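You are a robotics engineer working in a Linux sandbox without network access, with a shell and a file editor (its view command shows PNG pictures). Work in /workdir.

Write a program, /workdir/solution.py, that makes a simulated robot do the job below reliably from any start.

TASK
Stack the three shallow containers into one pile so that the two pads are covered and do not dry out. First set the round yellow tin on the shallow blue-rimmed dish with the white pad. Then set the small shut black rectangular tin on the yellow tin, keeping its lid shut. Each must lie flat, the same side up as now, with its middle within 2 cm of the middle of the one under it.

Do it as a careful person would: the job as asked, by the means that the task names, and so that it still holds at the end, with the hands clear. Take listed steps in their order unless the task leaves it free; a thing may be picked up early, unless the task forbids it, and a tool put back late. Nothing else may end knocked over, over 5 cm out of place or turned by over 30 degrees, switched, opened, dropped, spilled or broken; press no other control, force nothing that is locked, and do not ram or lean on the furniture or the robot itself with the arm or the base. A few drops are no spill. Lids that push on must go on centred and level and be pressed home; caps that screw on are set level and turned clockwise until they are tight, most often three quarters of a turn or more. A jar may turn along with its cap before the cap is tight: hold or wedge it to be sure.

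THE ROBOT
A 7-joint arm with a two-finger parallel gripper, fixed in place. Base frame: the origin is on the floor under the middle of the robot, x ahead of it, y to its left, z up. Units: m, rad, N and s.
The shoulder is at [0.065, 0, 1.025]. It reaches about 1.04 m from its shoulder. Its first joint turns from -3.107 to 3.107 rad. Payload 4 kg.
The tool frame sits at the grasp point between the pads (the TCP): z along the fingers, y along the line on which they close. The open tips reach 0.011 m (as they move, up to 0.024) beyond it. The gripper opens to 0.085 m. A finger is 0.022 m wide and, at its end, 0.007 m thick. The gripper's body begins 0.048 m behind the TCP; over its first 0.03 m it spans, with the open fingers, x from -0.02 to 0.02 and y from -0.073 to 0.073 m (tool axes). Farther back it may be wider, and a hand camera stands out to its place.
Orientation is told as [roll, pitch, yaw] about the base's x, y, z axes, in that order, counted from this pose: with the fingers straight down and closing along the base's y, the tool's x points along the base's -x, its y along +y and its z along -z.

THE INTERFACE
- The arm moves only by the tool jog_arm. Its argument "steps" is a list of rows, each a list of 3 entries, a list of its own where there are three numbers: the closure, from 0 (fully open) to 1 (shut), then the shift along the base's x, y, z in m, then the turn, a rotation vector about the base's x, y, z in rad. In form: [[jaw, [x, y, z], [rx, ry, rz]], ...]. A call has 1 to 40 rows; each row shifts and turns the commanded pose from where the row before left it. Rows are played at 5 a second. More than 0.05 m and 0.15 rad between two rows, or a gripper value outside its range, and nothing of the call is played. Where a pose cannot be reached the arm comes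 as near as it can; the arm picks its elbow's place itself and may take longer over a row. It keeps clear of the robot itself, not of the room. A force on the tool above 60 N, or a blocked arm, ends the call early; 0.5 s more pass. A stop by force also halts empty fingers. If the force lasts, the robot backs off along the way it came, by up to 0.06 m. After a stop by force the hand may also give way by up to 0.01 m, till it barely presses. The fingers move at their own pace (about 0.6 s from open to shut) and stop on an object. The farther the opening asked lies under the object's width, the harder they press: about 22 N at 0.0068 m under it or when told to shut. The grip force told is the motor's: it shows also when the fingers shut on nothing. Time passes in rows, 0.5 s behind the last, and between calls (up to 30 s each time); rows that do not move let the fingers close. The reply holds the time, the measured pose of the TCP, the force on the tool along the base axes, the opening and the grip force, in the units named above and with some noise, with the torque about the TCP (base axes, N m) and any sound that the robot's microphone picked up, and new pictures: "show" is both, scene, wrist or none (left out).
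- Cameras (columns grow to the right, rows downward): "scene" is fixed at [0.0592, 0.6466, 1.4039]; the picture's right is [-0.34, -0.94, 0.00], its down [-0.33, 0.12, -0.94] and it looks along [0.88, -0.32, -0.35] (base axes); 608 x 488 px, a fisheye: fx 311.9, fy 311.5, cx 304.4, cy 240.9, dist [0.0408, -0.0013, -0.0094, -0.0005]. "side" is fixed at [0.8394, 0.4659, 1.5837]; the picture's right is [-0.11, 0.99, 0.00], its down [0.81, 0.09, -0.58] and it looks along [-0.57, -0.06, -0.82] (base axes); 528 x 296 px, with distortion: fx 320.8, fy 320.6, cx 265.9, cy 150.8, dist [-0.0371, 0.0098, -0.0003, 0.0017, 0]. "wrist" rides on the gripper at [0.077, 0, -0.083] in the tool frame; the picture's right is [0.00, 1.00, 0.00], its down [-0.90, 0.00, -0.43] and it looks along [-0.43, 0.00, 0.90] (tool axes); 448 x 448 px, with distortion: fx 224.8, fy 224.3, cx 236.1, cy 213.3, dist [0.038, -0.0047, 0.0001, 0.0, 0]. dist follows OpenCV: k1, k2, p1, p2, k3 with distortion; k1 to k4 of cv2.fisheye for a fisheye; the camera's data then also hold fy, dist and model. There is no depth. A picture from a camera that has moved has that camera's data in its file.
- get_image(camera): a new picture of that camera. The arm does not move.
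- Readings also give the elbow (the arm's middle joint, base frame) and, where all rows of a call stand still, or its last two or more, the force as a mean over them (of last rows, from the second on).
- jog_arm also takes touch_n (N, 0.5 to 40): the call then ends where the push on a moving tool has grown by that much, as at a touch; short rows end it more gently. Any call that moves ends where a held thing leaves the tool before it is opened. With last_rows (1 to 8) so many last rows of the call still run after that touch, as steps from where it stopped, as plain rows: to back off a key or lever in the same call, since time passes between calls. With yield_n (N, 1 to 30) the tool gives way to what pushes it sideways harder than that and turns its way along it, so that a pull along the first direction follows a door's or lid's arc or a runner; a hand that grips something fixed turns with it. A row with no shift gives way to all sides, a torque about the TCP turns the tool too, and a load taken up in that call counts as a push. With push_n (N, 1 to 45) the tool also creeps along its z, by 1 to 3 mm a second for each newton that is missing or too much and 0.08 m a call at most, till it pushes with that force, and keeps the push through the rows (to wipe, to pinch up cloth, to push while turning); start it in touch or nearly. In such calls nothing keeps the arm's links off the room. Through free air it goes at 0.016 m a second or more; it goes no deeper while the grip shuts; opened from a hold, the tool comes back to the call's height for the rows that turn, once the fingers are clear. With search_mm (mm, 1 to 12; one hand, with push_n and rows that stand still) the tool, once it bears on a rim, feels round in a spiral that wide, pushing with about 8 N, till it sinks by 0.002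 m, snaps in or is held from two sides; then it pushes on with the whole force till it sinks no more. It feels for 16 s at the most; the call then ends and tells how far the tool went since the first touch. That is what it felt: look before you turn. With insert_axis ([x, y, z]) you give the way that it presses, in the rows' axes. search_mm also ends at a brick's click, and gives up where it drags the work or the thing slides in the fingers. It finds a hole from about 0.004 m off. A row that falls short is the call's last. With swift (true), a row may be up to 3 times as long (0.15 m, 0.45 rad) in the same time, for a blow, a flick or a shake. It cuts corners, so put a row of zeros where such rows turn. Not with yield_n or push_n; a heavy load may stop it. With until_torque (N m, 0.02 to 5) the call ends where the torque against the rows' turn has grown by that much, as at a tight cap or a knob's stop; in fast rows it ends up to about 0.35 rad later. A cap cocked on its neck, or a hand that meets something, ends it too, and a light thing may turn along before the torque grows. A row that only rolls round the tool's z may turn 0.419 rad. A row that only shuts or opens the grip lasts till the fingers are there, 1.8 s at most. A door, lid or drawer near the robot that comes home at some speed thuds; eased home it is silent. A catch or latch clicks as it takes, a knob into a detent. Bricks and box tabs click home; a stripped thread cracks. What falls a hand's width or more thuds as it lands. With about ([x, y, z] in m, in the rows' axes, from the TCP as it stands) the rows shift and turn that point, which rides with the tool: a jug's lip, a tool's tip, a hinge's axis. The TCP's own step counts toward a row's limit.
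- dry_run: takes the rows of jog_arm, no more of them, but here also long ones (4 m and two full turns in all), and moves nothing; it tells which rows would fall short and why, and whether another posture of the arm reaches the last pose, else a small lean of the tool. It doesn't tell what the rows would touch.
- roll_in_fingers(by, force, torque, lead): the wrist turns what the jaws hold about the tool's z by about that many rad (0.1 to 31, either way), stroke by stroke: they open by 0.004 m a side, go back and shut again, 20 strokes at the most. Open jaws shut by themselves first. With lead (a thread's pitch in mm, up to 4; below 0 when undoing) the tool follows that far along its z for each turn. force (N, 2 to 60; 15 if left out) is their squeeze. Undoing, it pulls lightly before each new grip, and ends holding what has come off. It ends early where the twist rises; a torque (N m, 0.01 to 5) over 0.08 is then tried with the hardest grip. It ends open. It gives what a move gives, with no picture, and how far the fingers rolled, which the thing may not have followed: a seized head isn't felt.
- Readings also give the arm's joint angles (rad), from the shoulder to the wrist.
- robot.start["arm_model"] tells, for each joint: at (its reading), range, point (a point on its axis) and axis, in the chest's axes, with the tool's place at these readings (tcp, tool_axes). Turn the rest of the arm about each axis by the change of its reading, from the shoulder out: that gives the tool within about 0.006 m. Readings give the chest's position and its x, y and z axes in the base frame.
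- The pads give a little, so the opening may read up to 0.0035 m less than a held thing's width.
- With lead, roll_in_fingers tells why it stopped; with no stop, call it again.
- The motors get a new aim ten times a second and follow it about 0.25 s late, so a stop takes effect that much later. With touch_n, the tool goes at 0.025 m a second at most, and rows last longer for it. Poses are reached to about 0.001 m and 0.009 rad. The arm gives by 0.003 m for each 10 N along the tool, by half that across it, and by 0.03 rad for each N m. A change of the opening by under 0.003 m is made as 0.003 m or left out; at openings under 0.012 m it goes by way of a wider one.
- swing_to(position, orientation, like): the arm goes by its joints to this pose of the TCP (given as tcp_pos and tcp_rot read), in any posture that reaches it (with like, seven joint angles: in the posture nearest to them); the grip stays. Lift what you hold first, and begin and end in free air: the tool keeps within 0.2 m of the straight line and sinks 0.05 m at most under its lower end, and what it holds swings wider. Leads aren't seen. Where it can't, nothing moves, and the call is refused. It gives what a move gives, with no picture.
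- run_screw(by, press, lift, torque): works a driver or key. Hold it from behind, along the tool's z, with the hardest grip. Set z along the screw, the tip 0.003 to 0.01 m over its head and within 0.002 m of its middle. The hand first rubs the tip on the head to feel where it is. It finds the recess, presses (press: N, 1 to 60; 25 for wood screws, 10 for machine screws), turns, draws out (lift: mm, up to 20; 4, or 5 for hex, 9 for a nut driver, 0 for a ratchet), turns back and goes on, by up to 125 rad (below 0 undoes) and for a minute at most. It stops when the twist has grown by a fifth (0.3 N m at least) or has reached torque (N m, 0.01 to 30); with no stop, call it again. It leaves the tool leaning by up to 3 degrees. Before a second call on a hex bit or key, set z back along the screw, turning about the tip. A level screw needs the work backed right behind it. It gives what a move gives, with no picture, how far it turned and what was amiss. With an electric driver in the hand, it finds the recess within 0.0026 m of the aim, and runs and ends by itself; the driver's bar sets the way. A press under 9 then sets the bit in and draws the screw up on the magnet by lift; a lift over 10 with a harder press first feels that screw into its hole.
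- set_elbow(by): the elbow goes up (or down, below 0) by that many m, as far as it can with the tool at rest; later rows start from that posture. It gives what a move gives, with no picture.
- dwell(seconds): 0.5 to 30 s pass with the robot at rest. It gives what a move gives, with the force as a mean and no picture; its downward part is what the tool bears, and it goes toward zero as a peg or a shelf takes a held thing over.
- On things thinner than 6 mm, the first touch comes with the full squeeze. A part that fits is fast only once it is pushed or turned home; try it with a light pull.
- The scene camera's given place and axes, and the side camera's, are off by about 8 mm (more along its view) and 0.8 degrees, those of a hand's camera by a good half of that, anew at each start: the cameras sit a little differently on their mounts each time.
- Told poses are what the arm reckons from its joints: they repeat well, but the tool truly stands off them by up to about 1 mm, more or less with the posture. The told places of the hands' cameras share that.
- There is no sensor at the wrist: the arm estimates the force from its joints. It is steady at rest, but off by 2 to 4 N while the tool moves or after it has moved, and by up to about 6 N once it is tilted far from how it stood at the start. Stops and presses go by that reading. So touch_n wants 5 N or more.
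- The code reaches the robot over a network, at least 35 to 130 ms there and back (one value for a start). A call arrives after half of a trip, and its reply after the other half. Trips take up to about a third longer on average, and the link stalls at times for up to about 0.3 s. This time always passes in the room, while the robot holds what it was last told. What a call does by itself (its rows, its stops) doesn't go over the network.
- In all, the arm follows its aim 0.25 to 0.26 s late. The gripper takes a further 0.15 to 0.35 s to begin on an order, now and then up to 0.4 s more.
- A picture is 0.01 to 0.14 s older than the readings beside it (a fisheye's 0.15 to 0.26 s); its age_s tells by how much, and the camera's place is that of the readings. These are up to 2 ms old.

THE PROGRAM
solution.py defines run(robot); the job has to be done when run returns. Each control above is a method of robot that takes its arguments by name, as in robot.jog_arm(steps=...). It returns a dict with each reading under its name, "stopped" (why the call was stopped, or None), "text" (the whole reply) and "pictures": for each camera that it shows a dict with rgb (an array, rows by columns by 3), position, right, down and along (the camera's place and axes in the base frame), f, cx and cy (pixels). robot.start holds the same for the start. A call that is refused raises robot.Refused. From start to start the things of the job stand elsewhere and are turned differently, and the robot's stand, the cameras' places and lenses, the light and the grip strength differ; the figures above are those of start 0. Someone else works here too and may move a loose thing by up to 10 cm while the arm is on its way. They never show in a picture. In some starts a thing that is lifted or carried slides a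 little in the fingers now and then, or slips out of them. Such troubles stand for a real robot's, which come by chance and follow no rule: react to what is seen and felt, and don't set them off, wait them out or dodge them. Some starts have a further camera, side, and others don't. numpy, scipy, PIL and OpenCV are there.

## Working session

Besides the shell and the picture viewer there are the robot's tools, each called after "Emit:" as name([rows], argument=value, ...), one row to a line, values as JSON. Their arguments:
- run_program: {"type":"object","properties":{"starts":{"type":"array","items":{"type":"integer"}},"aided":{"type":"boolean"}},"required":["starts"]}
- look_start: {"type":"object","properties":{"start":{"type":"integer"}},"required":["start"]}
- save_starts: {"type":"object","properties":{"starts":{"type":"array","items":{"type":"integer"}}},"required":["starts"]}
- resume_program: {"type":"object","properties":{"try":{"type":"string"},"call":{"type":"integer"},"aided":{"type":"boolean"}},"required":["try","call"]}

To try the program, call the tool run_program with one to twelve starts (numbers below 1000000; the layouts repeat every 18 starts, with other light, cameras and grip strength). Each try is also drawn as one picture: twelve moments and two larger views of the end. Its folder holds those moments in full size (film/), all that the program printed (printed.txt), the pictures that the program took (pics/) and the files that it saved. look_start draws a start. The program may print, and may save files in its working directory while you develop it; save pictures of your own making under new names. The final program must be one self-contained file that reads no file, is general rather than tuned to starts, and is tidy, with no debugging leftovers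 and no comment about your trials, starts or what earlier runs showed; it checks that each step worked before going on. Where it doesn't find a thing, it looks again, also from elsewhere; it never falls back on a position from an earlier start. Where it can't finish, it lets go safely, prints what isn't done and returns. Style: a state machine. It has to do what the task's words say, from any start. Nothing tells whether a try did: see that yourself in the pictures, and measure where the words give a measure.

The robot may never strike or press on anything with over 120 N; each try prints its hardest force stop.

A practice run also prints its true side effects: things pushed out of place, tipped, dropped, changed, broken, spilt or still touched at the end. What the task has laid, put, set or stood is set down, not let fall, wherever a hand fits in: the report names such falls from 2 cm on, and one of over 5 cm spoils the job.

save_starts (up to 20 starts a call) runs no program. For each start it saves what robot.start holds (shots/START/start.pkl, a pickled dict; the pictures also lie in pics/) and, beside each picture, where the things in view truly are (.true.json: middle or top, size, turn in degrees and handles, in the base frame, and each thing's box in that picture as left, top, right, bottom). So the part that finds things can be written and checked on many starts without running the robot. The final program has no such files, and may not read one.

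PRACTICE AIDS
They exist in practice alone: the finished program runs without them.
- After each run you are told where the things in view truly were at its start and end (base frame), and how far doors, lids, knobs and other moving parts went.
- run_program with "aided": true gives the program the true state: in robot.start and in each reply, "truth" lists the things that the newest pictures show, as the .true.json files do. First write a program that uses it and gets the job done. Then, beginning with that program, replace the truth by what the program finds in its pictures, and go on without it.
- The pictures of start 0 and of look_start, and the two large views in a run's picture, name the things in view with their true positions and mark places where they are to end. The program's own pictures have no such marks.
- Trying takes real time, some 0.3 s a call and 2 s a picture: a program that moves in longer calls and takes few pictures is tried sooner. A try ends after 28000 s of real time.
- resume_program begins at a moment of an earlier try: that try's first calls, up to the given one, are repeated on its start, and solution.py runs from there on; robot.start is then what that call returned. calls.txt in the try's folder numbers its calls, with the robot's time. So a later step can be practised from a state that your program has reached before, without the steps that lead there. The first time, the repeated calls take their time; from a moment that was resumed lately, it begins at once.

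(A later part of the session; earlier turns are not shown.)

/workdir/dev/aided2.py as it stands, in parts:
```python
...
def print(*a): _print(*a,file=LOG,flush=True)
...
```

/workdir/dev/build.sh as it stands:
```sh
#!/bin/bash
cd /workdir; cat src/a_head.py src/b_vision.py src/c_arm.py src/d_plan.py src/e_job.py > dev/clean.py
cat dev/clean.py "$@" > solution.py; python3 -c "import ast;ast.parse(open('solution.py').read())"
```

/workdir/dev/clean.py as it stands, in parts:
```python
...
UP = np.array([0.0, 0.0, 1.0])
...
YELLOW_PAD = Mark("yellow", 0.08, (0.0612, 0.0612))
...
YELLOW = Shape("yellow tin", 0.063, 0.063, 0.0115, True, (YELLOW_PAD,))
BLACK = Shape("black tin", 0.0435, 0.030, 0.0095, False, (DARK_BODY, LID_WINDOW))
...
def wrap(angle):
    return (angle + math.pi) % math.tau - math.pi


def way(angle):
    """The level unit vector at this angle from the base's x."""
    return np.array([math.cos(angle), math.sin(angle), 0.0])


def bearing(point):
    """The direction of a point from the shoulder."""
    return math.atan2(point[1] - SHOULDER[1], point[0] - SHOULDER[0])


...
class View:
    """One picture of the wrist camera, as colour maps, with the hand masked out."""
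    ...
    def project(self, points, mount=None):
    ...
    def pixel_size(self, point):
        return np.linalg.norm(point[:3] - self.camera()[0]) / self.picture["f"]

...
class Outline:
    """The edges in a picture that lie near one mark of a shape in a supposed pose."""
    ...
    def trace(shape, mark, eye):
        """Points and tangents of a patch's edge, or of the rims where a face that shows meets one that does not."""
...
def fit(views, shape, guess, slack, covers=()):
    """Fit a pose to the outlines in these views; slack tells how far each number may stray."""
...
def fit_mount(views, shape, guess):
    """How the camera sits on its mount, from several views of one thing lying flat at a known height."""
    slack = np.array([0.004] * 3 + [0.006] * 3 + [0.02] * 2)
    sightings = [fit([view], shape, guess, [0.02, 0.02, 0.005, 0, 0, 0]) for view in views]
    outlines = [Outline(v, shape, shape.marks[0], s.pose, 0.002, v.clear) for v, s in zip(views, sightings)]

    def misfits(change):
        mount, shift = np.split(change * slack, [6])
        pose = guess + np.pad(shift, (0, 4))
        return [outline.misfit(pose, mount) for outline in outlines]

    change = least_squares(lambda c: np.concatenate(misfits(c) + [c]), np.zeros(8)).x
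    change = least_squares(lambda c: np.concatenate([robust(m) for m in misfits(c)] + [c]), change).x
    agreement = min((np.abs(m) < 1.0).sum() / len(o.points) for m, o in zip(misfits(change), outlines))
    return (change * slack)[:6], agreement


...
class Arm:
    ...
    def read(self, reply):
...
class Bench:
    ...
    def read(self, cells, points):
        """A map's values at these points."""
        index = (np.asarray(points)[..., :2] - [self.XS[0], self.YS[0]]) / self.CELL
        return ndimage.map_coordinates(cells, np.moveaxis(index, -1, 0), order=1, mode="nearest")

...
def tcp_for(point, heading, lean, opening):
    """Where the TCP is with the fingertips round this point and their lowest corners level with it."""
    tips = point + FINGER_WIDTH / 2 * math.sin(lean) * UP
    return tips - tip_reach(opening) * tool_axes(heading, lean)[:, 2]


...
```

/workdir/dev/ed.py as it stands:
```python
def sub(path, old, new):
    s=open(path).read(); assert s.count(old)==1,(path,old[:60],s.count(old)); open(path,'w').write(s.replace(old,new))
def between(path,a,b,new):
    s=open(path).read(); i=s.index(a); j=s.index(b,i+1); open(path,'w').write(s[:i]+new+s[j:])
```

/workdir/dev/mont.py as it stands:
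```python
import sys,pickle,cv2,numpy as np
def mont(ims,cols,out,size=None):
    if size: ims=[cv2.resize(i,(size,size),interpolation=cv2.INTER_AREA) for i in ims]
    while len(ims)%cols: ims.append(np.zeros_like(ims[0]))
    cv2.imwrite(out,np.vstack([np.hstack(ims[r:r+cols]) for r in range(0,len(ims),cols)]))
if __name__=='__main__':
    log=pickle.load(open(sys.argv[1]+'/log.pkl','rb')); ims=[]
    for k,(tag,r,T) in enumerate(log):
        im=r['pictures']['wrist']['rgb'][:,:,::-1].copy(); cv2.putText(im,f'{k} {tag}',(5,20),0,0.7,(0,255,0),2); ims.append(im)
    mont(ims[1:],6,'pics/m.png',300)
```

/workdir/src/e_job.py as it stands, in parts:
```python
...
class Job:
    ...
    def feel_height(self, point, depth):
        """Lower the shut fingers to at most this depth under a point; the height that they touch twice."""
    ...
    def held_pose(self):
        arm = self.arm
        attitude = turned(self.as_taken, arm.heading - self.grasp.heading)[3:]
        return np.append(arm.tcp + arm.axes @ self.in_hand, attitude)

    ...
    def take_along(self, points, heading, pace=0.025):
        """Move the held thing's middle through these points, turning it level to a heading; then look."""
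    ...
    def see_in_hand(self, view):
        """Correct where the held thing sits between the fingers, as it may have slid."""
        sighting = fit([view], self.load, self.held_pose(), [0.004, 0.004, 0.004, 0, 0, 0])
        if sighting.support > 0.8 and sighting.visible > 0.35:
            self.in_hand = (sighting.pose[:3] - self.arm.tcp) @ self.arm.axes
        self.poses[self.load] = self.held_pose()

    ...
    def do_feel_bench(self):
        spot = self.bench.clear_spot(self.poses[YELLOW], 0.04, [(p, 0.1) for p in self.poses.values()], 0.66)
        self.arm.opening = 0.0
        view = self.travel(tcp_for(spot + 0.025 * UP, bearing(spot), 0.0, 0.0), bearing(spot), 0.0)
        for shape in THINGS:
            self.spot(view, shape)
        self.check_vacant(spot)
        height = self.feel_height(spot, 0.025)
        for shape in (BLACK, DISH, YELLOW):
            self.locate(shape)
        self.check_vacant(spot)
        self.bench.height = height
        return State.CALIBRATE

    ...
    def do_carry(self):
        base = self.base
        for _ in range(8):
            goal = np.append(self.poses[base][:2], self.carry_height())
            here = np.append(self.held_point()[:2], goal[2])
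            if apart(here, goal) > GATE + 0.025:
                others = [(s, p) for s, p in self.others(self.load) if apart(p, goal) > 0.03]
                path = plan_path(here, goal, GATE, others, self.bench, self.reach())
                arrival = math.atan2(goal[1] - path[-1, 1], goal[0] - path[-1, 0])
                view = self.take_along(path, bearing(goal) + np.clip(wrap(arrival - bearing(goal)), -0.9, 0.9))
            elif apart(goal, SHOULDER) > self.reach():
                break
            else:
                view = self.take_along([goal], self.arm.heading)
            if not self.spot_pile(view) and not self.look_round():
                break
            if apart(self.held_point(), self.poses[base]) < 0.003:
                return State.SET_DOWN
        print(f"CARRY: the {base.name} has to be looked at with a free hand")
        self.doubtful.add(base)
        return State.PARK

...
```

```bash
cd /workdir && cat > dev/t9.py <<'E'
import sys,pickle,numpy as np,time
sys.path.insert(0,'dev')
from clean import *
N={'yellow':('oil pad tin',YELLOW),'black':('pick tin',BLACK)}
rows=pickle.load(open('dev/inhand.pkl','rb'))
def new(view,shape,pose):
    found=[fit([view],shape,pose-np.pad(sag*UP,(0,3)),[0.003,0.003,0.006,0,0,0]) for sag in (0.0,0.006,0.012)]
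    return max(found,key=lambda s:s.support)
E={'yellow':[],'black':[]}; t0=time.time()
for d,k,load,p,v in rows:
    if 'runs/011_start10' in d and load=='black': continue
    V=View(v['picture'],v['tcp'],v['axes'],v['width'],v['mount']); t=v['truth'][N[load][0]]
    for up in (0.0,0.008):
        q=p.copy(); q[2]+=up
        s=new(V,N[load][1],q); e=(s.pose[:3]-t['centre'])*1000
        E[load].append([up,*e,s.support])
        if abs(e[2])>3.5 or s.support<0.8: print(d,k,load,up,np.round(e,1),'s %.2f v %.2f'%(s.support,s.visible),t['tilt'])
for n in E:
    a=np.array(E[n])
    for up in (0,0.008):
        b=a[a[:,0]==up]; print(n,up,len(b),np.round(b[:,1:].mean(0),2),np.round(b[:,1:].std(0),2))
print((time.time()-t0)/len(rows)/2)
E
python3 dev/t9.py
```

```text
runs/009_start19 33 black 0.0 [-0.2 -1.3  4.2] s 1.00 v 0.76 3
runs/009_start19 33 black 0.008 [-0.1 -1.3  4.3] s 1.00 v 0.76 3
runs/009_start19 34 black 0.0 [ 0.3 -1.2  4.4] s 0.99 v 0.77 3
runs/009_start19 34 black 0.008 [ 0.3 -1.3  4.4] s 0.99 v 0.77 3
yellow 0 108 [-0.49 -0.43 -0.34  1.  ] [1.19 1.09 0.97 0.  ]
yellow 0.008 108 [-0.49 -0.43 -0.33  1.  ] [1.19 1.09 0.97 0.  ]
black 0 121 [-0.06 -0.23  0.27  0.98] [1.06 0.99 1.11 0.04]
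black 0.008 121 [-0.05 -0.23  0.3   0.97] [1.05 1.   1.11 0.04]
0.0553957974088603
```

```bash
cd /workdir && python3 - <<'E'
import sys; sys.path.insert(0,'dev')
from ed import *
sub('src/e_job.py','''        sighting = fit([view], self.load, self.held_pose(), [0.004, 0.004, 0.004, 0, 0, 0])
        if sighting''','''        poses = [self.held_pose() - np.pad(sag * UP, (0, 3)) for sag in (0.0, 0.006, 0.012)]
        found = [fit([view], self.load, pose, [0.003, 0.003, 0.006, 0, 0, 0]) for pose in poses]
        sighting = max(found, key=lambda s: s.support)
        if sighting''')
sub('src/e_job.py','''                view = self.take_along(path, bearing(goal) + np.clip(wrap(arrival - bearing(goal)), -0.9, 0.9))
''','''                heading = bearing(goal) + np.clip(wrap(arrival - bearing(goal)), -0.9, 0.9)
                view = self.take_along([here, *path], heading)
''')
sub('src/e_job.py','''self.take_along([goal], self.arm.heading)''','''self.take_along([here, goal], self.arm.heading)''')
sub('src/e_job.py','''tcp_for(spot + 0.025 * UP, bearing(spot), 0.0, 0.0)''','''tcp_for(spot + 0.03 * UP, bearing(spot), 0.0, 0.0)''')
sub('src/e_job.py','''self.feel_height(spot, 0.025)''','''self.feel_height(spot, 0.04)''')
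E
dev/build.sh dev/trace.py; grep -n "calibrate" -B12 -A12 runs/013_start35/trace.txt | grep -v "cand" | sed -n 1,30p | cut -c1-140 | sed 's/ q \[[^]]*\]//; s/ F \[[^]]*\]//'
```

```text
44-     30.9 tcp [0.6728 0.2031 0.9497] h 19 l 25 w 0.0852 gf 0.0  
45-   view 7
47-   spot black tin True [0.7807 0.2397 0.8584 0 0 125] truth [0.781, 0.239, 0.854] tilt 0 yaw 124.0
48-     33.7 tcp [0.4439 0.4525 0.9711] h 50 l 6 w 0.0852 gf 0.1  
49-   view 8
51-   spot blue-rimmed dish True [0.4432 0.4498 0.8600 0 0 0] truth [0.442, 0.448, 0.856] tilt 0 yaw 28.0
52-     35.5 tcp [0.3207 0.5350 0.9676] h 65 l 6 w 0.0852 gf 0.0  
53-   view 9
55-   spot yellow tin True [0.3195 0.5345 0.8584 0 0 0] truth [0.319, 0.532, 0.856] tilt 0 yaw 95.0
56:== 35.5 do_calibrate load=None base=None
57-     38.3 tcp [0.3192 0.5360 0.9661] h 122 l 6 w 0.0852 gf 0.1  
58-   view 10
59-     41.2 tcp [0.2702 0.4307 0.9280] h 65 l 25 w 0.0852 gf 0.0  
60-   view 11
61-     44.2 tcp [0.3209 0.5350 0.9638] h 7 l 6 w 0.0852 gf 0.1  
62-   view 12
63-!! Trouble the views of the yellow tin do not agree
64-mount [0. 0. 0. 0. 0. 0.] bench 0.849759504656812
65-== 44.2 do_recover load=None base=None
66-== 44.2 do_survey load=None base=None
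67-     47.4 tcp [0.1721 0.4014 1.1327] h 75 l 25 w 0.0852 gf 0.0  
68-   view 13
--
108-     74.5 tcp [0.6727 0.2035 0.9504] h 19 l 25 w 0.0848 gf 0.0  
109-   view 20
111-   spot black tin True [0.7809 0.2397 0.8581 0 0 125] truth [0.781, 0.239, 0.854] tilt 0 yaw 124.0
112-     78.0 tcp [0.4455 0.4508 0.9701] h 50 l 6 w 0.0848 gf 0.0  
113-   view 21
115-   spot blue-rimmed dish True [0.4433 0.4493 0.8597 0 0 0] truth [0.442, 0.448, 0.856] tilt 0 yaw 28.0
116-     79.7 tcp [0.3196 0.5365 0.9681] h 65 l 6 w 0.0848 gf 0.1  
```

Emit:
run_program(starts=[43,44,45,46,47,48,49,50,51,52,53,54], aided=true)

```text
start 43: the program ran to its end; ended at 112 s after 47 calls; force stops 0; side effects: none; picture: runs/014_start43/film.png
truly, at the start (base frame, m): oil pad tin middle [0.423, 0.604, 0.856], turned 49.0 degrees; alcohol pad dish middle [0.506, 0.351, 0.856], turned 116.0 degrees; pick tin middle [0.418, 0.394, 0.854], turned -128.0 degrees
truly, at the end (base frame, m): oil pad tin middle [0.506, 0.351, 0.867], turned -15.0 degrees; alcohol pad dish middle [0.506, 0.351, 0.856], turned 116.0 degrees; pick tin middle [0.506, 0.351, 0.877], turned -128.0 degrees; pick tin lid middle [0.505, 0.351, 0.883], turned to -0.0 degrees (shut 0.0, open 120.0); gold control knob middle [0.684, 0.451, 0.857], turned -45.0 degrees; gold control knob middle [0.513, 0.615, 0.857], turned -45.0 degrees; guitar pick middle [0.811, 0.316, 0.851], turned -35.0 degrees; gold control knob middle [0.502, 0.658, 0.857], turned -45.0 degrees; tone link middle [0.636, 0.703, 0.905]; gold control knob middle [0.463, 0.718, 0.857], turned -45.0 degrees; earth braid middle [0.72, 0.681, 0.918]; neck tone pot shaft middle [0.615, 0.732, 0.932], turned to 95.0 degrees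 (shut 0.0, open 300.0); bridge tone pot shaft middle [0.69, 0.702, 0.929], turned to 205.0 degrees (shut 0.0, open 300.0); bridge tone pot middle [0.696, 0.703, 0.913], turned -83.0 degrees; neck tone pot middle [0.625, 0.735, 0.914], turned -73.0 degrees; vibrato arm middle [0.801, 0.631, 0.942], turned to 0.0 degrees (shut 0.0, open 130.0)
truly, parts that move: pick tin lid turns from 0 (shut) to 120 (open) degrees: -0 at the start, -0 to -0 on the way, -0 at the end; neck tone pot shaft turns from 0 (shut) to 300 (open) degrees: 95 at the start, 95 to 95 on the way, 95 at the end; bridge tone pot shaft turns from 0 (shut) to 300 (open) degrees: 205 at the start, 205 to 205 on the way, 205 at the end; meter key slides from 0 (shut) to 2 (open) mm: -0 at the start, -0 to -0 on the way, -0 at the end; vibrato arm turns from 0 (shut) to 130 (open) degrees: 0 at the start, 0 to 0 on the way, 0 at the end
Done: yellow tin 1 mm off centre, black tin 0 mm off centre

start 44: the program ran to its end; ended at 113 s after 51 calls; force stops 0; side effects: none; picture: runs/014_start44/film.png
truly, at the start (base frame, m): oil pad tin middle [0.337, 0.516, 0.856], turned -76.0 degrees; alcohol pad dish middle [0.404, 0.398, 0.856], turned 71.0 degrees; pick tin middle [0.506, 0.355, 0.854], turned -30.0 degrees; pick tin lid middle [0.506, 0.355, 0.86], turned to -0.0 degrees (shut 0.0, open 120.0)
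truly, at the end (base frame, m): oil pad tin middle [0.401, 0.399, 0.867], turned -137.0 degrees; alcohol pad dish middle [0.404, 0.398, 0.856], turned 71.0 degrees; pick tin middle [0.402, 0.398, 0.877], turned 12.0 degrees; pick tin lid middle [0.403, 0.398, 0.883], turned to -0.0 degrees (shut 0.0, open 120.0); gold control knob middle [0.478, 0.58, 0.857], turned -45.0 degrees; gold control knob middle [0.466, 0.622, 0.857], turned -45.0 degrees; gold control knob middle [0.648, 0.415, 0.857], turned -45.0 degrees; gold control knob middle [0.428, 0.683, 0.857], turned -45.0 degrees; tone link middle [0.6, 0.668, 0.905]; neck tone pot shaft middle [0.579, 0.697, 0.932], turned to 95.0 degrees (shut 0.0, open 300.0); neck tone pot middle [0.59, 0.7, 0.914], turned -73.0 degrees; bridge tone pot middle [0.66, 0.667, 0.913], turned -83.0 degrees; earth braid middle [0.685, 0.646, 0.918]; polishing cloth middle [0.622, 0.714, 0.9], its own corners [[0.513, 0.758, 0.852], [0.648, 0.548, 0.901], [0.744, 0.714, 0.901], [0.603, 0.846, 0.901]], 95% lying open; neck link middle [0.606, 0.723, 0.908]; felt oil dauber middle [0.304, 0.771, 0.877], turned -10.0 degrees
truly, parts that move: pick tin lid turns from 0 (shut) to 120 (open) degrees: -0 at the start, -0 to -0 on the way, -0 at the end; neck tone pot shaft turns from 0 (shut) to 300 (open) degrees: 95 at the start, 95 to 95 on the way, 95 at the end; vibrato arm turns from 0 (shut) to 130 (open) degrees: 0 at the start, 0 to 0 on the way, 0 at the end; meter key slides from 0 (shut) to 2 (open) mm: -0 at the start, -0 to -0 on the way, -0 at the end; vibrato rocker turns from -2 (shut) to 12 (open) degrees: -0 at the start, -0 to -0 on the way, -0 at the end
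APPROACH: the yellow tin has been moved
Done: yellow tin 3 mm off centre, black tin 2 mm off centre

start 45: the program ran to its end; ended at 133 s after 57 calls; force stops 0; side effects: none; picture: runs/014_start45/film.png
truly, at the start (base frame, m): oil pad tin middle [0.413, 0.533, 0.856], turned 143.0 degrees; alcohol pad dish middle [0.511, 0.394, 0.856], turned 110.0 degrees; pick tin middle [0.764, 0.125, 0.854], turned 127.0 degrees; gold control knob middle [0.513, 0.615, 0.857], turned -45.0 degrees; gold control knob middle [0.502, 0.658, 0.857], turned -45.0 degrees
truly, at the end (base frame, m): oil pad tin middle [0.51, 0.397, 0.867], turned 132.0 degrees; alcohol pad dish middle [0.511, 0.394, 0.856], turned 110.0 degrees; pick tin middle [0.51, 0.397, 0.877], turned -177.0 degrees; pick tin lid middle [0.51, 0.397, 0.883], turned to -0.0 degrees (shut 0.0, open 120.0); gold control knob middle [0.684, 0.451, 0.857], turned -45.0 degrees; gold control knob middle [0.513, 0.615, 0.857], turned -45.0 degrees; gold control knob middle [0.502, 0.658, 0.857], turned -45.0 degrees; guitar pick middle [0.811, 0.316, 0.851], turned -35.0 degrees; tone link middle [0.636, 0.703, 0.905]; gold control knob middle [0.463, 0.718, 0.857], turned -45.0 degrees; neck tone pot shaft middle [0.615, 0.732, 0.932], turned to 95.0 degrees (shut 0.0, open 300.0); bridge tone pot shaft middle [0.69, 0.702, 0.929], turned to 205.0 degrees (shut 0.0, open 300.0); earth braid middle [0.72, 0.681, 0.918]; bridge tone pot middle [0.696, 0.703, 0.913], turned -83.0 degrees; neck tone pot middle [0.625, 0.735, 0.914], turned -73.0 degrees; vibrato arm middle [0.801, 0.631, 0.942], turned to 0.0 degrees (shut 0.0, open 130.0)
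truly, parts that move: pick tin lid turns from 0 (shut) to 120 (open) degrees: -0 at the start, -0 to -0 on the way, -0 at the end; neck tone pot shaft turns from 0 (shut) to 300 (open) degrees: 95 at the start, 95 to 95 on the way, 95 at the end; bridge tone pot shaft turns from 0 (shut) to 300 (open) degrees: 205 at the start, 205 to 205 on the way, 205 at the end; vibrato arm turns from 0 (shut) to 130 (open) degrees: 0 at the start, 0 to 0 on the way, 0 at the end
CARRY: stopped in row 8: the held thing left the tool; the commanded pose is now the measured one
Done: yellow tin 3 mm off centre, black tin 1 mm off centre

start 46: the program ran to its end; ended at 120 s after 49 calls; force stops 0; side effects: none; picture: runs/014_start46/film.png
truly, at the start (base frame, m): oil pad tin middle [0.378, 0.561, 0.856], turned 97.0 degrees; alcohol pad dish middle [0.73, 0.342, 0.856], turned -15.0 degrees; pick tin middle [0.716, 0.18, 0.854], turned 72.0 degrees
truly, at the end (base frame, m): oil pad tin middle [0.73, 0.343, 0.867], turned 23.0 degrees; alcohol pad dish middle [0.73, 0.342, 0.856], turned -15.0 degrees; pick tin middle [0.731, 0.342, 0.877], turned 159.0 degrees; pick tin lid middle [0.731, 0.343, 0.883], turned to -0.0 degrees (shut 0.0, open 120.0); gold control knob middle [0.719, 0.486, 0.857], turned -45.0 degrees; guitar pick middle [0.846, 0.351, 0.851], turned -35.0 degrees; guitar pick middle [0.896, 0.3, 0.851], turned 85.0 degrees; gold control knob middle [0.549, 0.651, 0.857], turned -45.0 degrees; gold control knob middle [0.537, 0.693, 0.857], turned -45.0 degrees; vibrato arm middle [0.837, 0.666, 0.942], turned to 0.0 degrees (shut 0.0, open 130.0); earth braid middle [0.756, 0.716, 0.918]; tone link middle [0.671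, 0.739, 0.905]; bridge tone pot middle [0.731, 0.738, 0.913], turned -83.0 degrees; vibrato rocker middle [0.84, 0.696, 0.925], turned to -0.0 degrees (shut -2.0, open 12.0); bridge link middle [0.755, 0.741, 0.913]; neck tone pot middle [0.661, 0.77, 0.914], turned -73.0 degrees
truly, parts that move: pick tin lid turns from 0 (shut) to 120 (open) degrees: -0 at the start, -0 to -0 on the way, -0 at the end; vibrato arm turns from 0 (shut) to 130 (open) degrees: 0 at the start, 0 to 0 on the way, 0 at the end; vibrato rocker turns from -2 (shut) to 12 (open) degrees: -0 at the start, -0 to -0 on the way, -0 at the end
Done: yellow tin 1 mm off centre, black tin 0 mm off centre

start 47: the program ran to its end; ended at 133 s after 57 calls; force stops 0; side effects: none; picture: runs/014_start47/film.png
truly, at the start (base frame, m): oil pad tin middle [0.189, 0.692, 0.856], turned 112.0 degrees; alcohol pad dish middle [0.436, 0.362, 0.856], turned 145.0 degrees; pick tin middle [0.677, 0.274, 0.854], turned -156.0 degrees
truly, at the end (base frame, m): oil pad tin middle [0.436, 0.363, 0.867], turned -1.0 degrees; alcohol pad dish middle [0.436, 0.362, 0.856], turned 145.0 degrees; pick tin middle [0.437, 0.362, 0.877], turned -175.0 degrees; pick tin lid middle [0.437, 0.363, 0.883], turned to -0.0 degrees (shut 0.0, open 120.0); gold control knob middle [0.684, 0.451, 0.857], turned -45.0 degrees; gold control knob middle [0.513, 0.615, 0.857], turned -45.0 degrees; gold control knob middle [0.502, 0.658, 0.857], turned -45.0 degrees; gold control knob middle [0.463, 0.718, 0.857], turned -45.0 degrees; guitar pick middle [0.811, 0.316, 0.851], turned -35.0 degrees; tone link middle [0.636, 0.703, 0.905]; neck tone pot shaft middle [0.615, 0.732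, 0.932], turned to 95.0 degrees (shut 0.0, open 300.0); neck tone pot middle [0.625, 0.735, 0.914], turned -73.0 degrees; bridge tone pot shaft middle [0.69, 0.702, 0.929], turned to 205.0 degrees (shut 0.0, open 300.0); earth braid middle [0.72, 0.681, 0.918]; bridge tone pot middle [0.696, 0.703, 0.913], turned -83.0 degrees; polishing cloth middle [0.658, 0.749, 0.9], its own corners [[0.549, 0.793, 0.852], [0.683, 0.584, 0.901], [0.78, 0.749, 0.901], [0.638, 0.881, 0.901]], 95% lying open
truly, parts that move: pick tin lid turns from 0 (shut) to 120 (open) degrees: -0 at the start, -0 to 0.1 on the way, -0 at the end; neck tone pot shaft turns from 0 (shut) to 300 (open) degrees: 95 at the start, 95 to 95 on the way, 95 at the end; bridge tone pot shaft turns from 0 (shut) to 300 (open) degrees: 205 at the start, 205 to 205 on the way, 205 at the end; vibrato arm turns from 0 (shut) to 130 (open) degrees: 0 at the start, 0 to 0 on the way, 0 at the end; vibrato rocker turns from -2 (shut) to 12 (open) degrees: -0 at the start, -0 to -0 on the way, -0 at the end
CARRY: stopped in row 8: the held thing left the tool; the commanded pose is now the measured one
Done: yellow tin 1 mm off centre, black tin 2 mm off centre

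start 48: the program ran to its end; ended at 163 s after 64 calls; force stops 0; side effects: none; picture: runs/014_start48/film.png
truly, at the start (base frame, m): oil pad tin middle [0.316, 0.712, 0.856], turned 162.0 degrees; alcohol pad dish middle [0.388, 0.431, 0.856], turned -164.0 degrees; pick tin middle [0.624, 0.171, 0.854], turned 126.0 degrees
truly, at the end (base frame, m): oil pad tin middle [0.389, 0.431, 0.867], turned 86.0 degrees; alcohol pad dish middle [0.388, 0.431, 0.856], turned -164.0 degrees; pick tin middle [0.388, 0.43, 0.877], turned -165.0 degrees; pick tin lid middle [0.388, 0.431, 0.883], turned to -0.0 degrees (shut 0.0, open 120.0); gold control knob middle [0.478, 0.651, 0.857], turned -45.0 degrees; gold control knob middle [0.648, 0.486, 0.857], turned -45.0 degrees; gold control knob middle [0.466, 0.693, 0.857], turned -45.0 degrees; gold control knob middle [0.427, 0.753, 0.857], turned -45.0 degrees; tone link middle [0.6, 0.739, 0.905]; neck tone pot shaft middle [0.579, 0.767, 0.932], turned to 95.0 degrees (shut 0.0, open 300.0); neck tone pot middle [0.59, 0.77, 0.914], turned -73.0 degrees; bridge tone pot shaft middle [0.655, 0.737, 0.929], turned to 205.0 degrees (shut 0.0, open 300.0); bridge tone pot middle [0.66, 0.738, 0.913], turned -83.0 degrees; guitar pick middle [0.775, 0.351, 0.851], turned -35.0 degrees; earth braid middle [0.685, 0.716, 0.918]; polishing cloth middle [0.622, 0.784, 0.9], its own corners [[0.513, 0.828, 0.852], [0.648, 0.619, 0.901], [0.744, 0.784, 0.901], [0.603, 0.916, 0.901]], 95% lying open
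truly, parts that move: pick tin lid turns from 0 (shut) to 120 (open) degrees: -0 at the start, -0 to -0 on the way, -0 at the end; neck tone pot shaft turns from 0 (shut) to 300 (open) degrees: 95 at the start, 95 to 95 on the way, 95 at the end; bridge tone pot shaft turns from 0 (shut) to 300 (open) degrees: 205 at the start, 205 to 205 on the way, 205 at the end; meter key slides from 0 (shut) to 2 (open) mm: -0 at the start, -0 to -0 on the way, -0 at the end; neck volume pot shaft turns from 0 (shut) to 300 (open) degrees: 150 at the start, 150 to 150 on the way, 150 at the end; scale key slides from 0 (shut) to 2 (open) mm: -0 at the start, -0 to -0 on the way, -0 at the end
CALIBRATE: the views of the yellow tin do not agree
Done: yellow tin 0 mm off centre, black tin 1 mm off centre

start 49: the program ran to its end; ended at 107 s after 48 calls; force stops 0; side effects: none; picture: runs/014_start49/film.png
truly, at the start (base frame, m): oil pad tin middle [0.463, 0.483, 0.856], turned -173.0 degrees; alcohol pad dish middle [0.346, 0.434, 0.856], turned 52.0 degrees; pick tin middle [0.595, 0.451, 0.854], turned -46.0 degrees
truly, at the end (base frame, m): oil pad tin middle [0.348, 0.434, 0.867], turned -119.0 degrees; alcohol pad dish middle [0.346, 0.434, 0.856], turned 52.0 degrees; pick tin middle [0.349, 0.433, 0.877], turned 18.0 degrees; pick tin lid middle [0.349, 0.433, 0.883], turned to -0.0 degrees (shut 0.0, open 120.0); gold control knob middle [0.513, 0.615, 0.857], turned -45.0 degrees; gold control knob middle [0.502, 0.658, 0.857], turned -45.0 degrees; gold control knob middle [0.463, 0.718, 0.857], turned -45.0 degrees; gold control knob middle [0.684, 0.451, 0.857], turned -45.0 degrees; felt oil dauber middle [0.339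, 0.806, 0.877], turned -10.0 degrees; tone link middle [0.636, 0.703, 0.905]; neck tone pot middle [0.625, 0.735, 0.914], turned -73.0 degrees; polishing cloth middle [0.658, 0.749, 0.9], its own corners [[0.549, 0.793, 0.852], [0.683, 0.584, 0.901], [0.78, 0.749, 0.901], [0.638, 0.881, 0.901]], 95% lying open; bridge tone pot middle [0.696, 0.703, 0.913], turned -83.0 degrees; neck link middle [0.642, 0.759, 0.908]; earth braid middle [0.72, 0.681, 0.918]
truly, parts that move: pick tin lid turns from 0 (shut) to 120 (open) degrees: -0 at the start, -0 to -0 on the way, -0 at the end; vibrato arm turns from 0 (shut) to 130 (open) degrees: 0 at the start, 0 to 0 on the way, 0 at the end; vibrato rocker turns from -2 (shut) to 12 (open) degrees: -0 at the start, -0 to -0 on the way, -0 at the end
Done: yellow tin 2 mm off centre, black tin 1 mm off centre

start 50: the program ran to its end; ended at 121 s after 50 calls; force stops 0; side effects: none; picture: runs/014_start50/film.png
truly, at the start (base frame, m): oil pad tin middle [0.173, 0.715, 0.856], turned -141.0 degrees; alcohol pad dish middle [0.496, 0.399, 0.856], turned 123.0 degrees; pick tin middle [0.57, 0.548, 0.854], turned -54.0 degrees; pick tin lid middle [0.569, 0.547, 0.86], turned to -0.0 degrees (shut 0.0, open 120.0)
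truly, at the end (base frame, m): oil pad tin middle [0.497, 0.4, 0.867], turned 129.0 degrees; alcohol pad dish middle [0.496, 0.399, 0.856], turned 123.0 degrees; pick tin middle [0.496, 0.401, 0.877], turned -99.0 degrees; pick tin lid middle [0.496, 0.401, 0.883], turned to -0.0 degrees (shut 0.0, open 120.0); gold control knob middle [0.684, 0.521, 0.857], turned -45.0 degrees; gold control knob middle [0.513, 0.686, 0.857], turned -45.0 degrees; guitar pick middle [0.811, 0.386, 0.851], turned -35.0 degrees; gold control knob middle [0.502, 0.729, 0.857], turned -45.0 degrees; guitar pick middle [0.861, 0.336, 0.851], turned 85.0 degrees; tone link middle [0.636, 0.774, 0.905]; gold control knob middle [0.463, 0.789, 0.857], turned -45.0 degrees; earth braid middle [0.72, 0.752, 0.918]; bridge tone pot middle [0.696, 0.773, 0.913], turned -83.0 degrees; vibrato arm middle [0.801, 0.702, 0.942], turned to 0.0 degrees (shut 0.0, open 130.0); neck tone pot middle [0.625, 0.806, 0.914], turned -73.0 degrees; polishing cloth middle [0.658, 0.82, 0.9], its own corners [[0.549, 0.864, 0.852], [0.683, 0.654, 0.901], [0.78, 0.82, 0.901], [0.638, 0.952, 0.901]], 95% lying open
truly, parts that move: pick tin lid turns from 0 (shut) to 120 (open) degrees: -0 at the start, -0 to -0 on the way, -0 at the end; vibrato arm turns from 0 (shut) to 130 (open) degrees: 0 at the start, 0 to 0 on the way, 0 at the end; meter key slides from 0 (shut) to 2 (open) mm: -0 at the start, -0 to -0 on the way, -0 at the end
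APPROACH: the yellow tin has been moved
Done: yellow tin 0 mm off centre, black tin 2 mm off centre

start 51: the program ran to its end; ended at 126 s after 52 calls; force stops 0; side effects: none; picture: runs/014_start51/film.png
truly, at the start (base frame, m): oil pad tin middle [0.32, 0.578, 0.856], turned 138.0 degrees; alcohol pad dish middle [0.583, 0.316, 0.856], turned 68.0 degrees; pick tin middle [0.715, 0.179, 0.854], turned -43.0 degrees; gold control knob middle [0.549, 0.58, 0.857], turned -45.0 degrees; pick tin lid middle [0.714, 0.178, 0.86], turned to -0.0 degrees (shut 0.0, open 120.0)
truly, at the end (base frame, m): oil pad tin middle [0.582, 0.318, 0.867], turned 49.0 degrees; alcohol pad dish middle [0.584, 0.316, 0.856], turned 68.0 degrees; pick tin middle [0.584, 0.317, 0.877], turned -7.0 degrees; pick tin lid middle [0.583, 0.316, 0.883], turned to -0.0 degrees (shut 0.0, open 120.0); gold control knob middle [0.719, 0.415, 0.857], turned -45.0 degrees; gold control knob middle [0.549, 0.58, 0.857], turned -45.0 degrees; guitar pick middle [0.846, 0.28, 0.851], turned -35.0 degrees; gold control knob middle [0.537, 0.622, 0.857], turned -45.0 degrees; guitar pick middle [0.896, 0.23, 0.851], turned 85.0 degrees; tone link middle [0.671, 0.668, 0.905]; earth braid middle [0.756, 0.645, 0.918]; vibrato arm middle [0.837, 0.595, 0.942], turned to 0.0 degrees (shut 0.0, open 130.0); bridge tone pot middle [0.731, 0.667, 0.913], turned -83.0 degrees; gold control knob middle [0.499, 0.682, 0.857], turned -45.0 degrees; neck tone pot middle [0.661, 0.699, 0.914], turned -73.0 degrees; vibrato rocker middle [0.84, 0.625, 0.925], turned to -0.0 degrees (shut -2.0, open 12.0)
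truly, parts that move: pick tin lid turns from 0 (shut) to 120 (open) degrees: -0 at the start, -0 to -0 on the way, -0 at the end; vibrato arm turns from 0 (shut) to 130 (open) degrees: 0 at the start, 0 to 0 on the way, 0 at the end; vibrato rocker turns from -2 (shut) to 12 (open) degrees: -0 at the start, -0 to -0 on the way, -0 at the end
APPROACH: the yellow tin has been moved
Done: yellow tin 2 mm off centre, black tin 2 mm off centre

start 52: the program ran to its end; ended at 116 s after 48 calls; force stops 0; side effects: none; picture: runs/014_start52/film.png
truly, at the start (base frame, m): oil pad tin middle [0.361, 0.613, 0.856], turned -37.0 degrees; alcohol pad dish middle [0.513, 0.501, 0.856], turned 65.0 degrees; pick tin middle [0.629, 0.191, 0.854], turned 127.0 degrees
truly, at the end (base frame, m): oil pad tin middle [0.512, 0.502, 0.867], turned -105.0 degrees; alcohol pad dish middle [0.513, 0.501, 0.856], turned 65.0 degrees; pick tin middle [0.512, 0.501, 0.877], turned -171.0 degrees; pick tin lid middle [0.512, 0.501, 0.883], turned to -0.0 degrees (shut 0.0, open 120.0); gold control knob middle [0.584, 0.615, 0.857], turned -45.0 degrees; gold control knob middle [0.572, 0.658, 0.857], turned -45.0 degrees; gold control knob middle [0.534, 0.718, 0.857], turned -45.0 degrees; felt oil dauber middle [0.41, 0.806, 0.877], turned -10.0 degrees; gold control knob middle [0.754, 0.451, 0.857], turned -45.0 degrees; tone link middle [0.706, 0.703, 0.905]; neck tone pot middle [0.696, 0.735, 0.914], turned -73.0 degrees; polishing cloth middle [0.728, 0.749, 0.9], its own corners [[0.62, 0.793, 0.852], [0.754, 0.584, 0.901], [0.851, 0.749, 0.901], [0.709, 0.881, 0.901]], 95% lying open; neck link middle [0.712, 0.759, 0.908]; bridge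 tone pot middle [0.766, 0.703, 0.913], turned -83.0 degrees; output jack middle [0.683, 0.81, 0.909], turned -47.0 degrees; jack lead middle [0.707, 0.793, 0.905]
truly, parts that move: pick tin lid turns from 0 (shut) to 120 (open) degrees: -0 at the start, -0 to -0 on the way, -0 at the end; vibrato arm turns from 0 (shut) to 130 (open) degrees: 0 at the start, 0 to 0 on the way, 0 at the end
Done: yellow tin 1 mm off centre, black tin 1 mm off centre

start 53: the program ran to its end; ended at 132 s after 56 calls; force stops 0; side effects: none; picture: runs/014_start53/film.png
truly, at the start (base frame, m): oil pad tin middle [0.319, 0.533, 0.856], turned 95.0 degrees; alcohol pad dish middle [0.442, 0.448, 0.856], turned 28.0 degrees; pick tin middle [0.781, 0.239, 0.854], turned 124.0 degrees; pick tin lid middle [0.781, 0.24, 0.86], turned to -0.0 degrees (shut 0.0, open 120.0)
truly, at the end (base frame, m): oil pad tin middle [0.51, 0.423, 0.867], turned 34.0 degrees; alcohol pad dish middle [0.51, 0.421, 0.856], turned 32.0 degrees; pick tin middle [0.509, 0.422, 0.877], turned -174.0 degrees; pick tin lid middle [0.509, 0.423, 0.883], turned to -0.0 degrees (shut 0.0, open 120.0); gold control knob middle [0.719, 0.486, 0.857], turned -45.0 degrees; gold control knob middle [0.548, 0.651, 0.857], turned -45.0 degrees; gold control knob middle [0.537, 0.693, 0.857], turned -45.0 degrees; gold control knob middle [0.498, 0.753, 0.857], turned -45.0 degrees; tone link middle [0.671, 0.739, 0.905]; guitar pick middle [0.846, 0.351, 0.851], turned -35.0 degrees; neck tone pot middle [0.661, 0.77, 0.914], turned -73.0 degrees; earth braid middle [0.756, 0.716, 0.918]; bridge tone pot middle [0.731, 0.738, 0.913], turned -83.0 degrees; polishing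 cloth middle [0.693, 0.784, 0.9], its own corners [[0.584, 0.828, 0.852], [0.719, 0.619, 0.901], [0.815, 0.784, 0.901], [0.673, 0.916, 0.901]], 95% lying open; bridge link middle [0.754, 0.741, 0.913]; vibrato arm middle [0.837, 0.667, 0.942], turned to 0.0 degrees (shut 0.0, open 130.0)
truly, parts that move: pick tin lid turns from 0 (shut) to 120 (open) degrees: -0 at the start, -0 to -0 on the way, -0 at the end; vibrato arm turns from 0 (shut) to 130 (open) degrees: 0 at the start, 0 to 0 on the way, 0 at the end; vibrato rocker turns from -2 (shut) to 12 (open) degrees: -0 at the start, -0 to -0 on the way, -0 at the end
CARRY: stopped in row 9: the held thing left the tool; the commanded pose is now the measured one
Done: yellow tin 1 mm off centre, black tin 0 mm off centre

start 54: the program ran to its end; ended at 114 s after 50 calls; force stops 0; side effects: none; picture: runs/014_start54/film.png
truly, at the start (base frame, m): oil pad tin middle [0.478, 0.546, 0.856], turned 153.0 degrees; alcohol pad dish middle [0.517, 0.436, 0.856], turned 152.0 degrees; pick tin middle [0.598, 0.509, 0.854], turned 69.0 degrees; pick tin lid middle [0.599, 0.509, 0.86], turned to -0.0 degrees (shut 0.0, open 120.0)
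truly, at the end (base frame, m): oil pad tin middle [0.516, 0.434, 0.867], turned 150.0 degrees; alcohol pad dish middle [0.518, 0.436, 0.856], turned 152.0 degrees; pick tin middle [0.517, 0.433, 0.877], turned -175.0 degrees; pick tin lid middle [0.517, 0.433, 0.883], turned to -0.0 degrees (shut 0.0, open 120.0); gold control knob middle [0.584, 0.615, 0.857], turned -45.0 degrees; gold control knob middle [0.572, 0.658, 0.857], turned -45.0 degrees; gold control knob middle [0.754, 0.451, 0.857], turned -45.0 degrees; gold control knob middle [0.534, 0.718, 0.857], turned -45.0 degrees; tone link middle [0.706, 0.703, 0.905]; neck tone pot middle [0.696, 0.735, 0.914], turned -73.0 degrees; bridge tone pot middle [0.766, 0.703, 0.913], turned -83.0 degrees; earth braid middle [0.791, 0.681, 0.918]; polishing cloth middle [0.728, 0.749, 0.9], its own corners [[0.62, 0.793, 0.852], [0.754, 0.584, 0.901], [0.851, 0.749, 0.901], [0.709, 0.881, 0.901]], 95% lying open; neck link middle [0.712, 0.759, 0.908]; felt oil dauber middle [0.41, 0.806, 0.877], turned -10.0 degrees; guitar pick middle [0.881, 0.316, 0.851], turned -35.0 degrees
truly, parts that move: pick tin lid turns from 0 (shut) to 120 (open) degrees: -0 at the start, -0 to 0.2 on the way, -0 at the end; vibrato arm turns from 0 (shut) to 130 (open) degrees: 0 at the start, 0 to 0 on the way, 0 at the end
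Done: yellow tin 3 mm off centre, black tin 2 mm off centre
```

```bash
cd /workdir && cat > dev/t10.py <<'E'
import sys,glob,pickle,re,numpy as np
sys.path.insert(0,'dev')
from clean import *
for d in sorted(glob.glob('runs/01[34]_start*'))+sorted(glob.glob('runs/011_start*')):
    L=pickle.load(open(d+'/log.pkl','rb'))['views']; T=open(d+'/trace.txt').read().split('\n')
    out=[]
    for i,l in enumerate(T):
        if 'do_calibrate' in l:
            ks=[int(x.split()[1]) for x in T[i:i+12] if x.startswith('   view')][:3]
            sp=[x for x in T[:i] if x.startswith('   spot yellow tin True')][-1]
            pose=np.array([float(x) for x in re.findall(r'\[([^\]]*)\]',sp)[0].split()])
            b=float([x for x in T[i:] if x.startswith('mount')][0].split()[-1]); pose[2]=b+YELLOW.height/2
            V=[View(L[k]['picture'],L[k]['tcp'],L[k]['axes'],L[k]['width'],np.zeros(6)) for k in ks]
            m,a=fit_mount(V,YELLOW,pose)
            tr=[np.array(L[k]['truth']['oil pad tin']['centre']) for k in ks]
            mv=max(np.linalg.norm(t-tr[0]) for t in tr+[np.append(pose[:2],tr[0][2])])
            out.append('%.2f%s'%(a,' ks%s moved %.0f'%(ks,mv*1000) if a<0.9 else ''))
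    print(d[14:],out,end='; ')
E
python3 dev/t10.py
```

```text
31 ['0.92']; 32 ['1.00']; 33 ['1.00']; 34 ['0.96']; 35 ['0.56 ks[10, 11, 12] moved 3', '0.67 ks[23, 24, 25] moved 3']; 36 ['0.79 ks[9, 10, 11] moved 3']; 37 ['0.98']; 38 ['1.00']; 39 ['1.00']; 40 ['0.90 ks[9, 10, 11] moved 6']; 41 ['1.00']; 42 ['1.00']; 43 ['0.90 ks[10, 11, 12] moved 5']; 44 ['0.92']; 45 ['0.98']; 46 ['0.98']; 47 ['1.00']; 48 ['0.00 ks[9, 10, 11] moved 58', '1.00']; 49 ['0.98']; 50 ['1.00']; 51 ['0.92']; 52 ['1.00']; 53 ['0.96']; 54 ['0.92']; 0 ['1.00', '1.00']; 10 ['1.00', '1.00']; 12 ['0.90 ks[9, 10, 11] moved 2', '0.85 ks[30, 31, 32] moved 2']; 14 ['1.00', '1.00']; 2 ['0.83 ks[10, 11, 12] moved 5', '0.65 ks[29, 30, 31] moved 5']; 5 ['1.00', '1.00']; 
```

```bash
cd /workdir && cat > dev/t11.py <<'E'
import sys,glob,pickle,re,numpy as np,cv2
sys.path.insert(0,'dev')
from clean import *
from mont import mont
ims=[]
for d,ks in (('runs/013_start35',(10,11,12)),('runs/011_start2',(29,30,31)),('runs/013_start36',(9,10,11))):
    L=pickle.load(open(d+'/log.pkl','rb'))['views']
    for k in ks:
        v=L[k]; V=View(v['picture'],v['tcp'],v['axes'],v['width'],np.zeros(6))
        pose=np.array([*v['truth']['oil pad tin']['centre'],0,0,0])
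        s=fit([V],YELLOW,pose,[0.02,0.02,0.005,0,0,0]); o=Outline(V,YELLOW,YELLOW_PAD,s.pose,0.002,V.clear)
        c=V.project(s.pose[None,:3])[0]; r=0.045/V.pixel_size(s.pose); S=380; f=S/(2*r)
        M=np.array([[f,0,S/2-c[0]*f],[0,f,S/2-c[1]*f]])
        im=cv2.warpAffine(v['picture']['rgb'][:,:,::-1],M,(S,S),flags=cv2.INTER_CUBIC)
        for e,fo,vi in zip(o.edges,o.found,o.visible):
            p=M@np.append(e,1); cv2.circle(im,(int(p[0]),int(p[1])),2,(0,200,0) if fo else (0,0,255) if vi else (255,0,0),-1)
        cv2.putText(im,'%s %d v%.2f s%.2f'%(d[-7:],k,s.visible,s.support),(5,18),0,0.55,(255,0,255),2); ims.append(im)
mont(ims,3,'pics/m.png')
E
python3 dev/t11.py
```

```text
(no output)
```

View /workdir/pics/m.png

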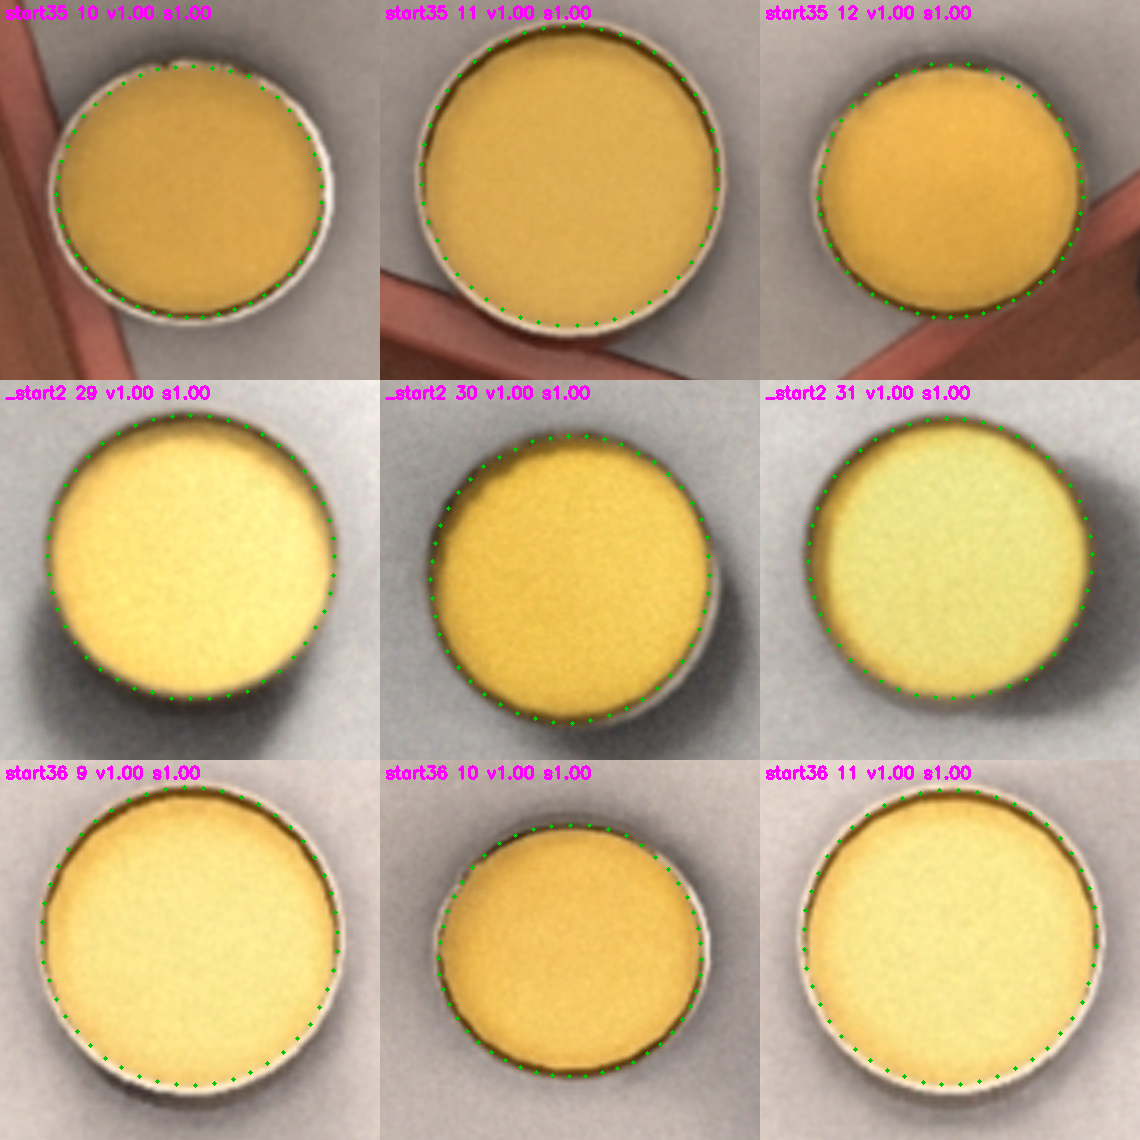

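```bash
cd /workdir && sed -i 's/agreement = min((np.abs(m) < 1.0)/agreement = min((np.abs(m) < 1.8)/' src/b_vision.py && dev/build.sh dev/trace.py && cat > dev/t12.py <<'E'
import sys,glob,pickle,re,numpy as np
sys.path.insert(0,'dev')
from clean import *
rng=np.random.default_rng(0); R={}
for d in sorted(glob.glob('runs/01[34]_start*')):
    L=pickle.load(open(d+'/log.pkl','rb'))['views']; T=open(d+'/trace.txt').read().split('\n')
    i=[i for i,l in enumerate(T) if 'do_calibrate' in l][-1]
    ks=[int(x.split()[1]) for x in T[i:i+12] if x.startswith('   view')][:3]
    sp=[x for x in T[:i] if x.startswith('   spot yellow tin True')][-1]
    pose=np.array([float(x) for x in re.findall(r'\[([^\]]*)\]',sp)[0].split()])
    b=float([x for x in T[i:] if x.startswith('mount')][0].split()[-1]); pose[2]=b+YELLOW.height/2
    def V(k,sh=np.zeros(3)):
        p=dict(L[k]['picture']); p['position']=np.array(p['position'])+sh
        return View(p,L[k]['tcp']+sh,L[k]['axes'],L[k]['width'],np.zeros(6))
    for name,order in (('3',ks),('4',ks+[ks[0]-1])):
        m0,a0=fit_mount([V(k) for k in order],YELLOW,pose); R.setdefault((name,0),[]).append((a0,0))
        for dist in (3,6,10):
            m,a=fit_mount([V(k) for k in order[:-1]]+[V(order[-1],dist/1000*way(rng.uniform(0,6.28)))],YELLOW,pose)
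            R.setdefault((name,dist),[]).append((a,1000*np.linalg.norm((m-m0)[:3])))
for k,v in sorted(R.items()):
    v=np.array(v); ok=v[:,0]>=0.6
    print(k,'min agree %.2f'%v[:,0].min(),'accepted',ok.sum(),'of',len(v),'worst accepted shift %.1f'%(v[ok,1].max() if ok.any() else 0))
E
python3 dev/t12.py
```

```text
('3', 0) min agree 0.98 accepted 24 of 24 worst accepted shift 0.0
('3', 3) min agree 0.71 accepted 24 of 24 worst accepted shift 3.4
('3', 6) min agree 0.50 accepted 22 of 24 worst accepted shift 5.5
('3', 10) min agree 0.17 accepted 14 of 24 worst accepted shift 11.6
('4', 0) min agree 0.96 accepted 24 of 24 worst accepted shift 0.0
('4', 3) min agree 0.31 accepted 3 of 24 worst accepted shift 4.2
('4', 6) min agree 0.15 accepted 0 of 24 worst accepted shift 0.0
('4', 10) min agree 0.08 accepted 0 of 24 worst accepted shift 0.0
```

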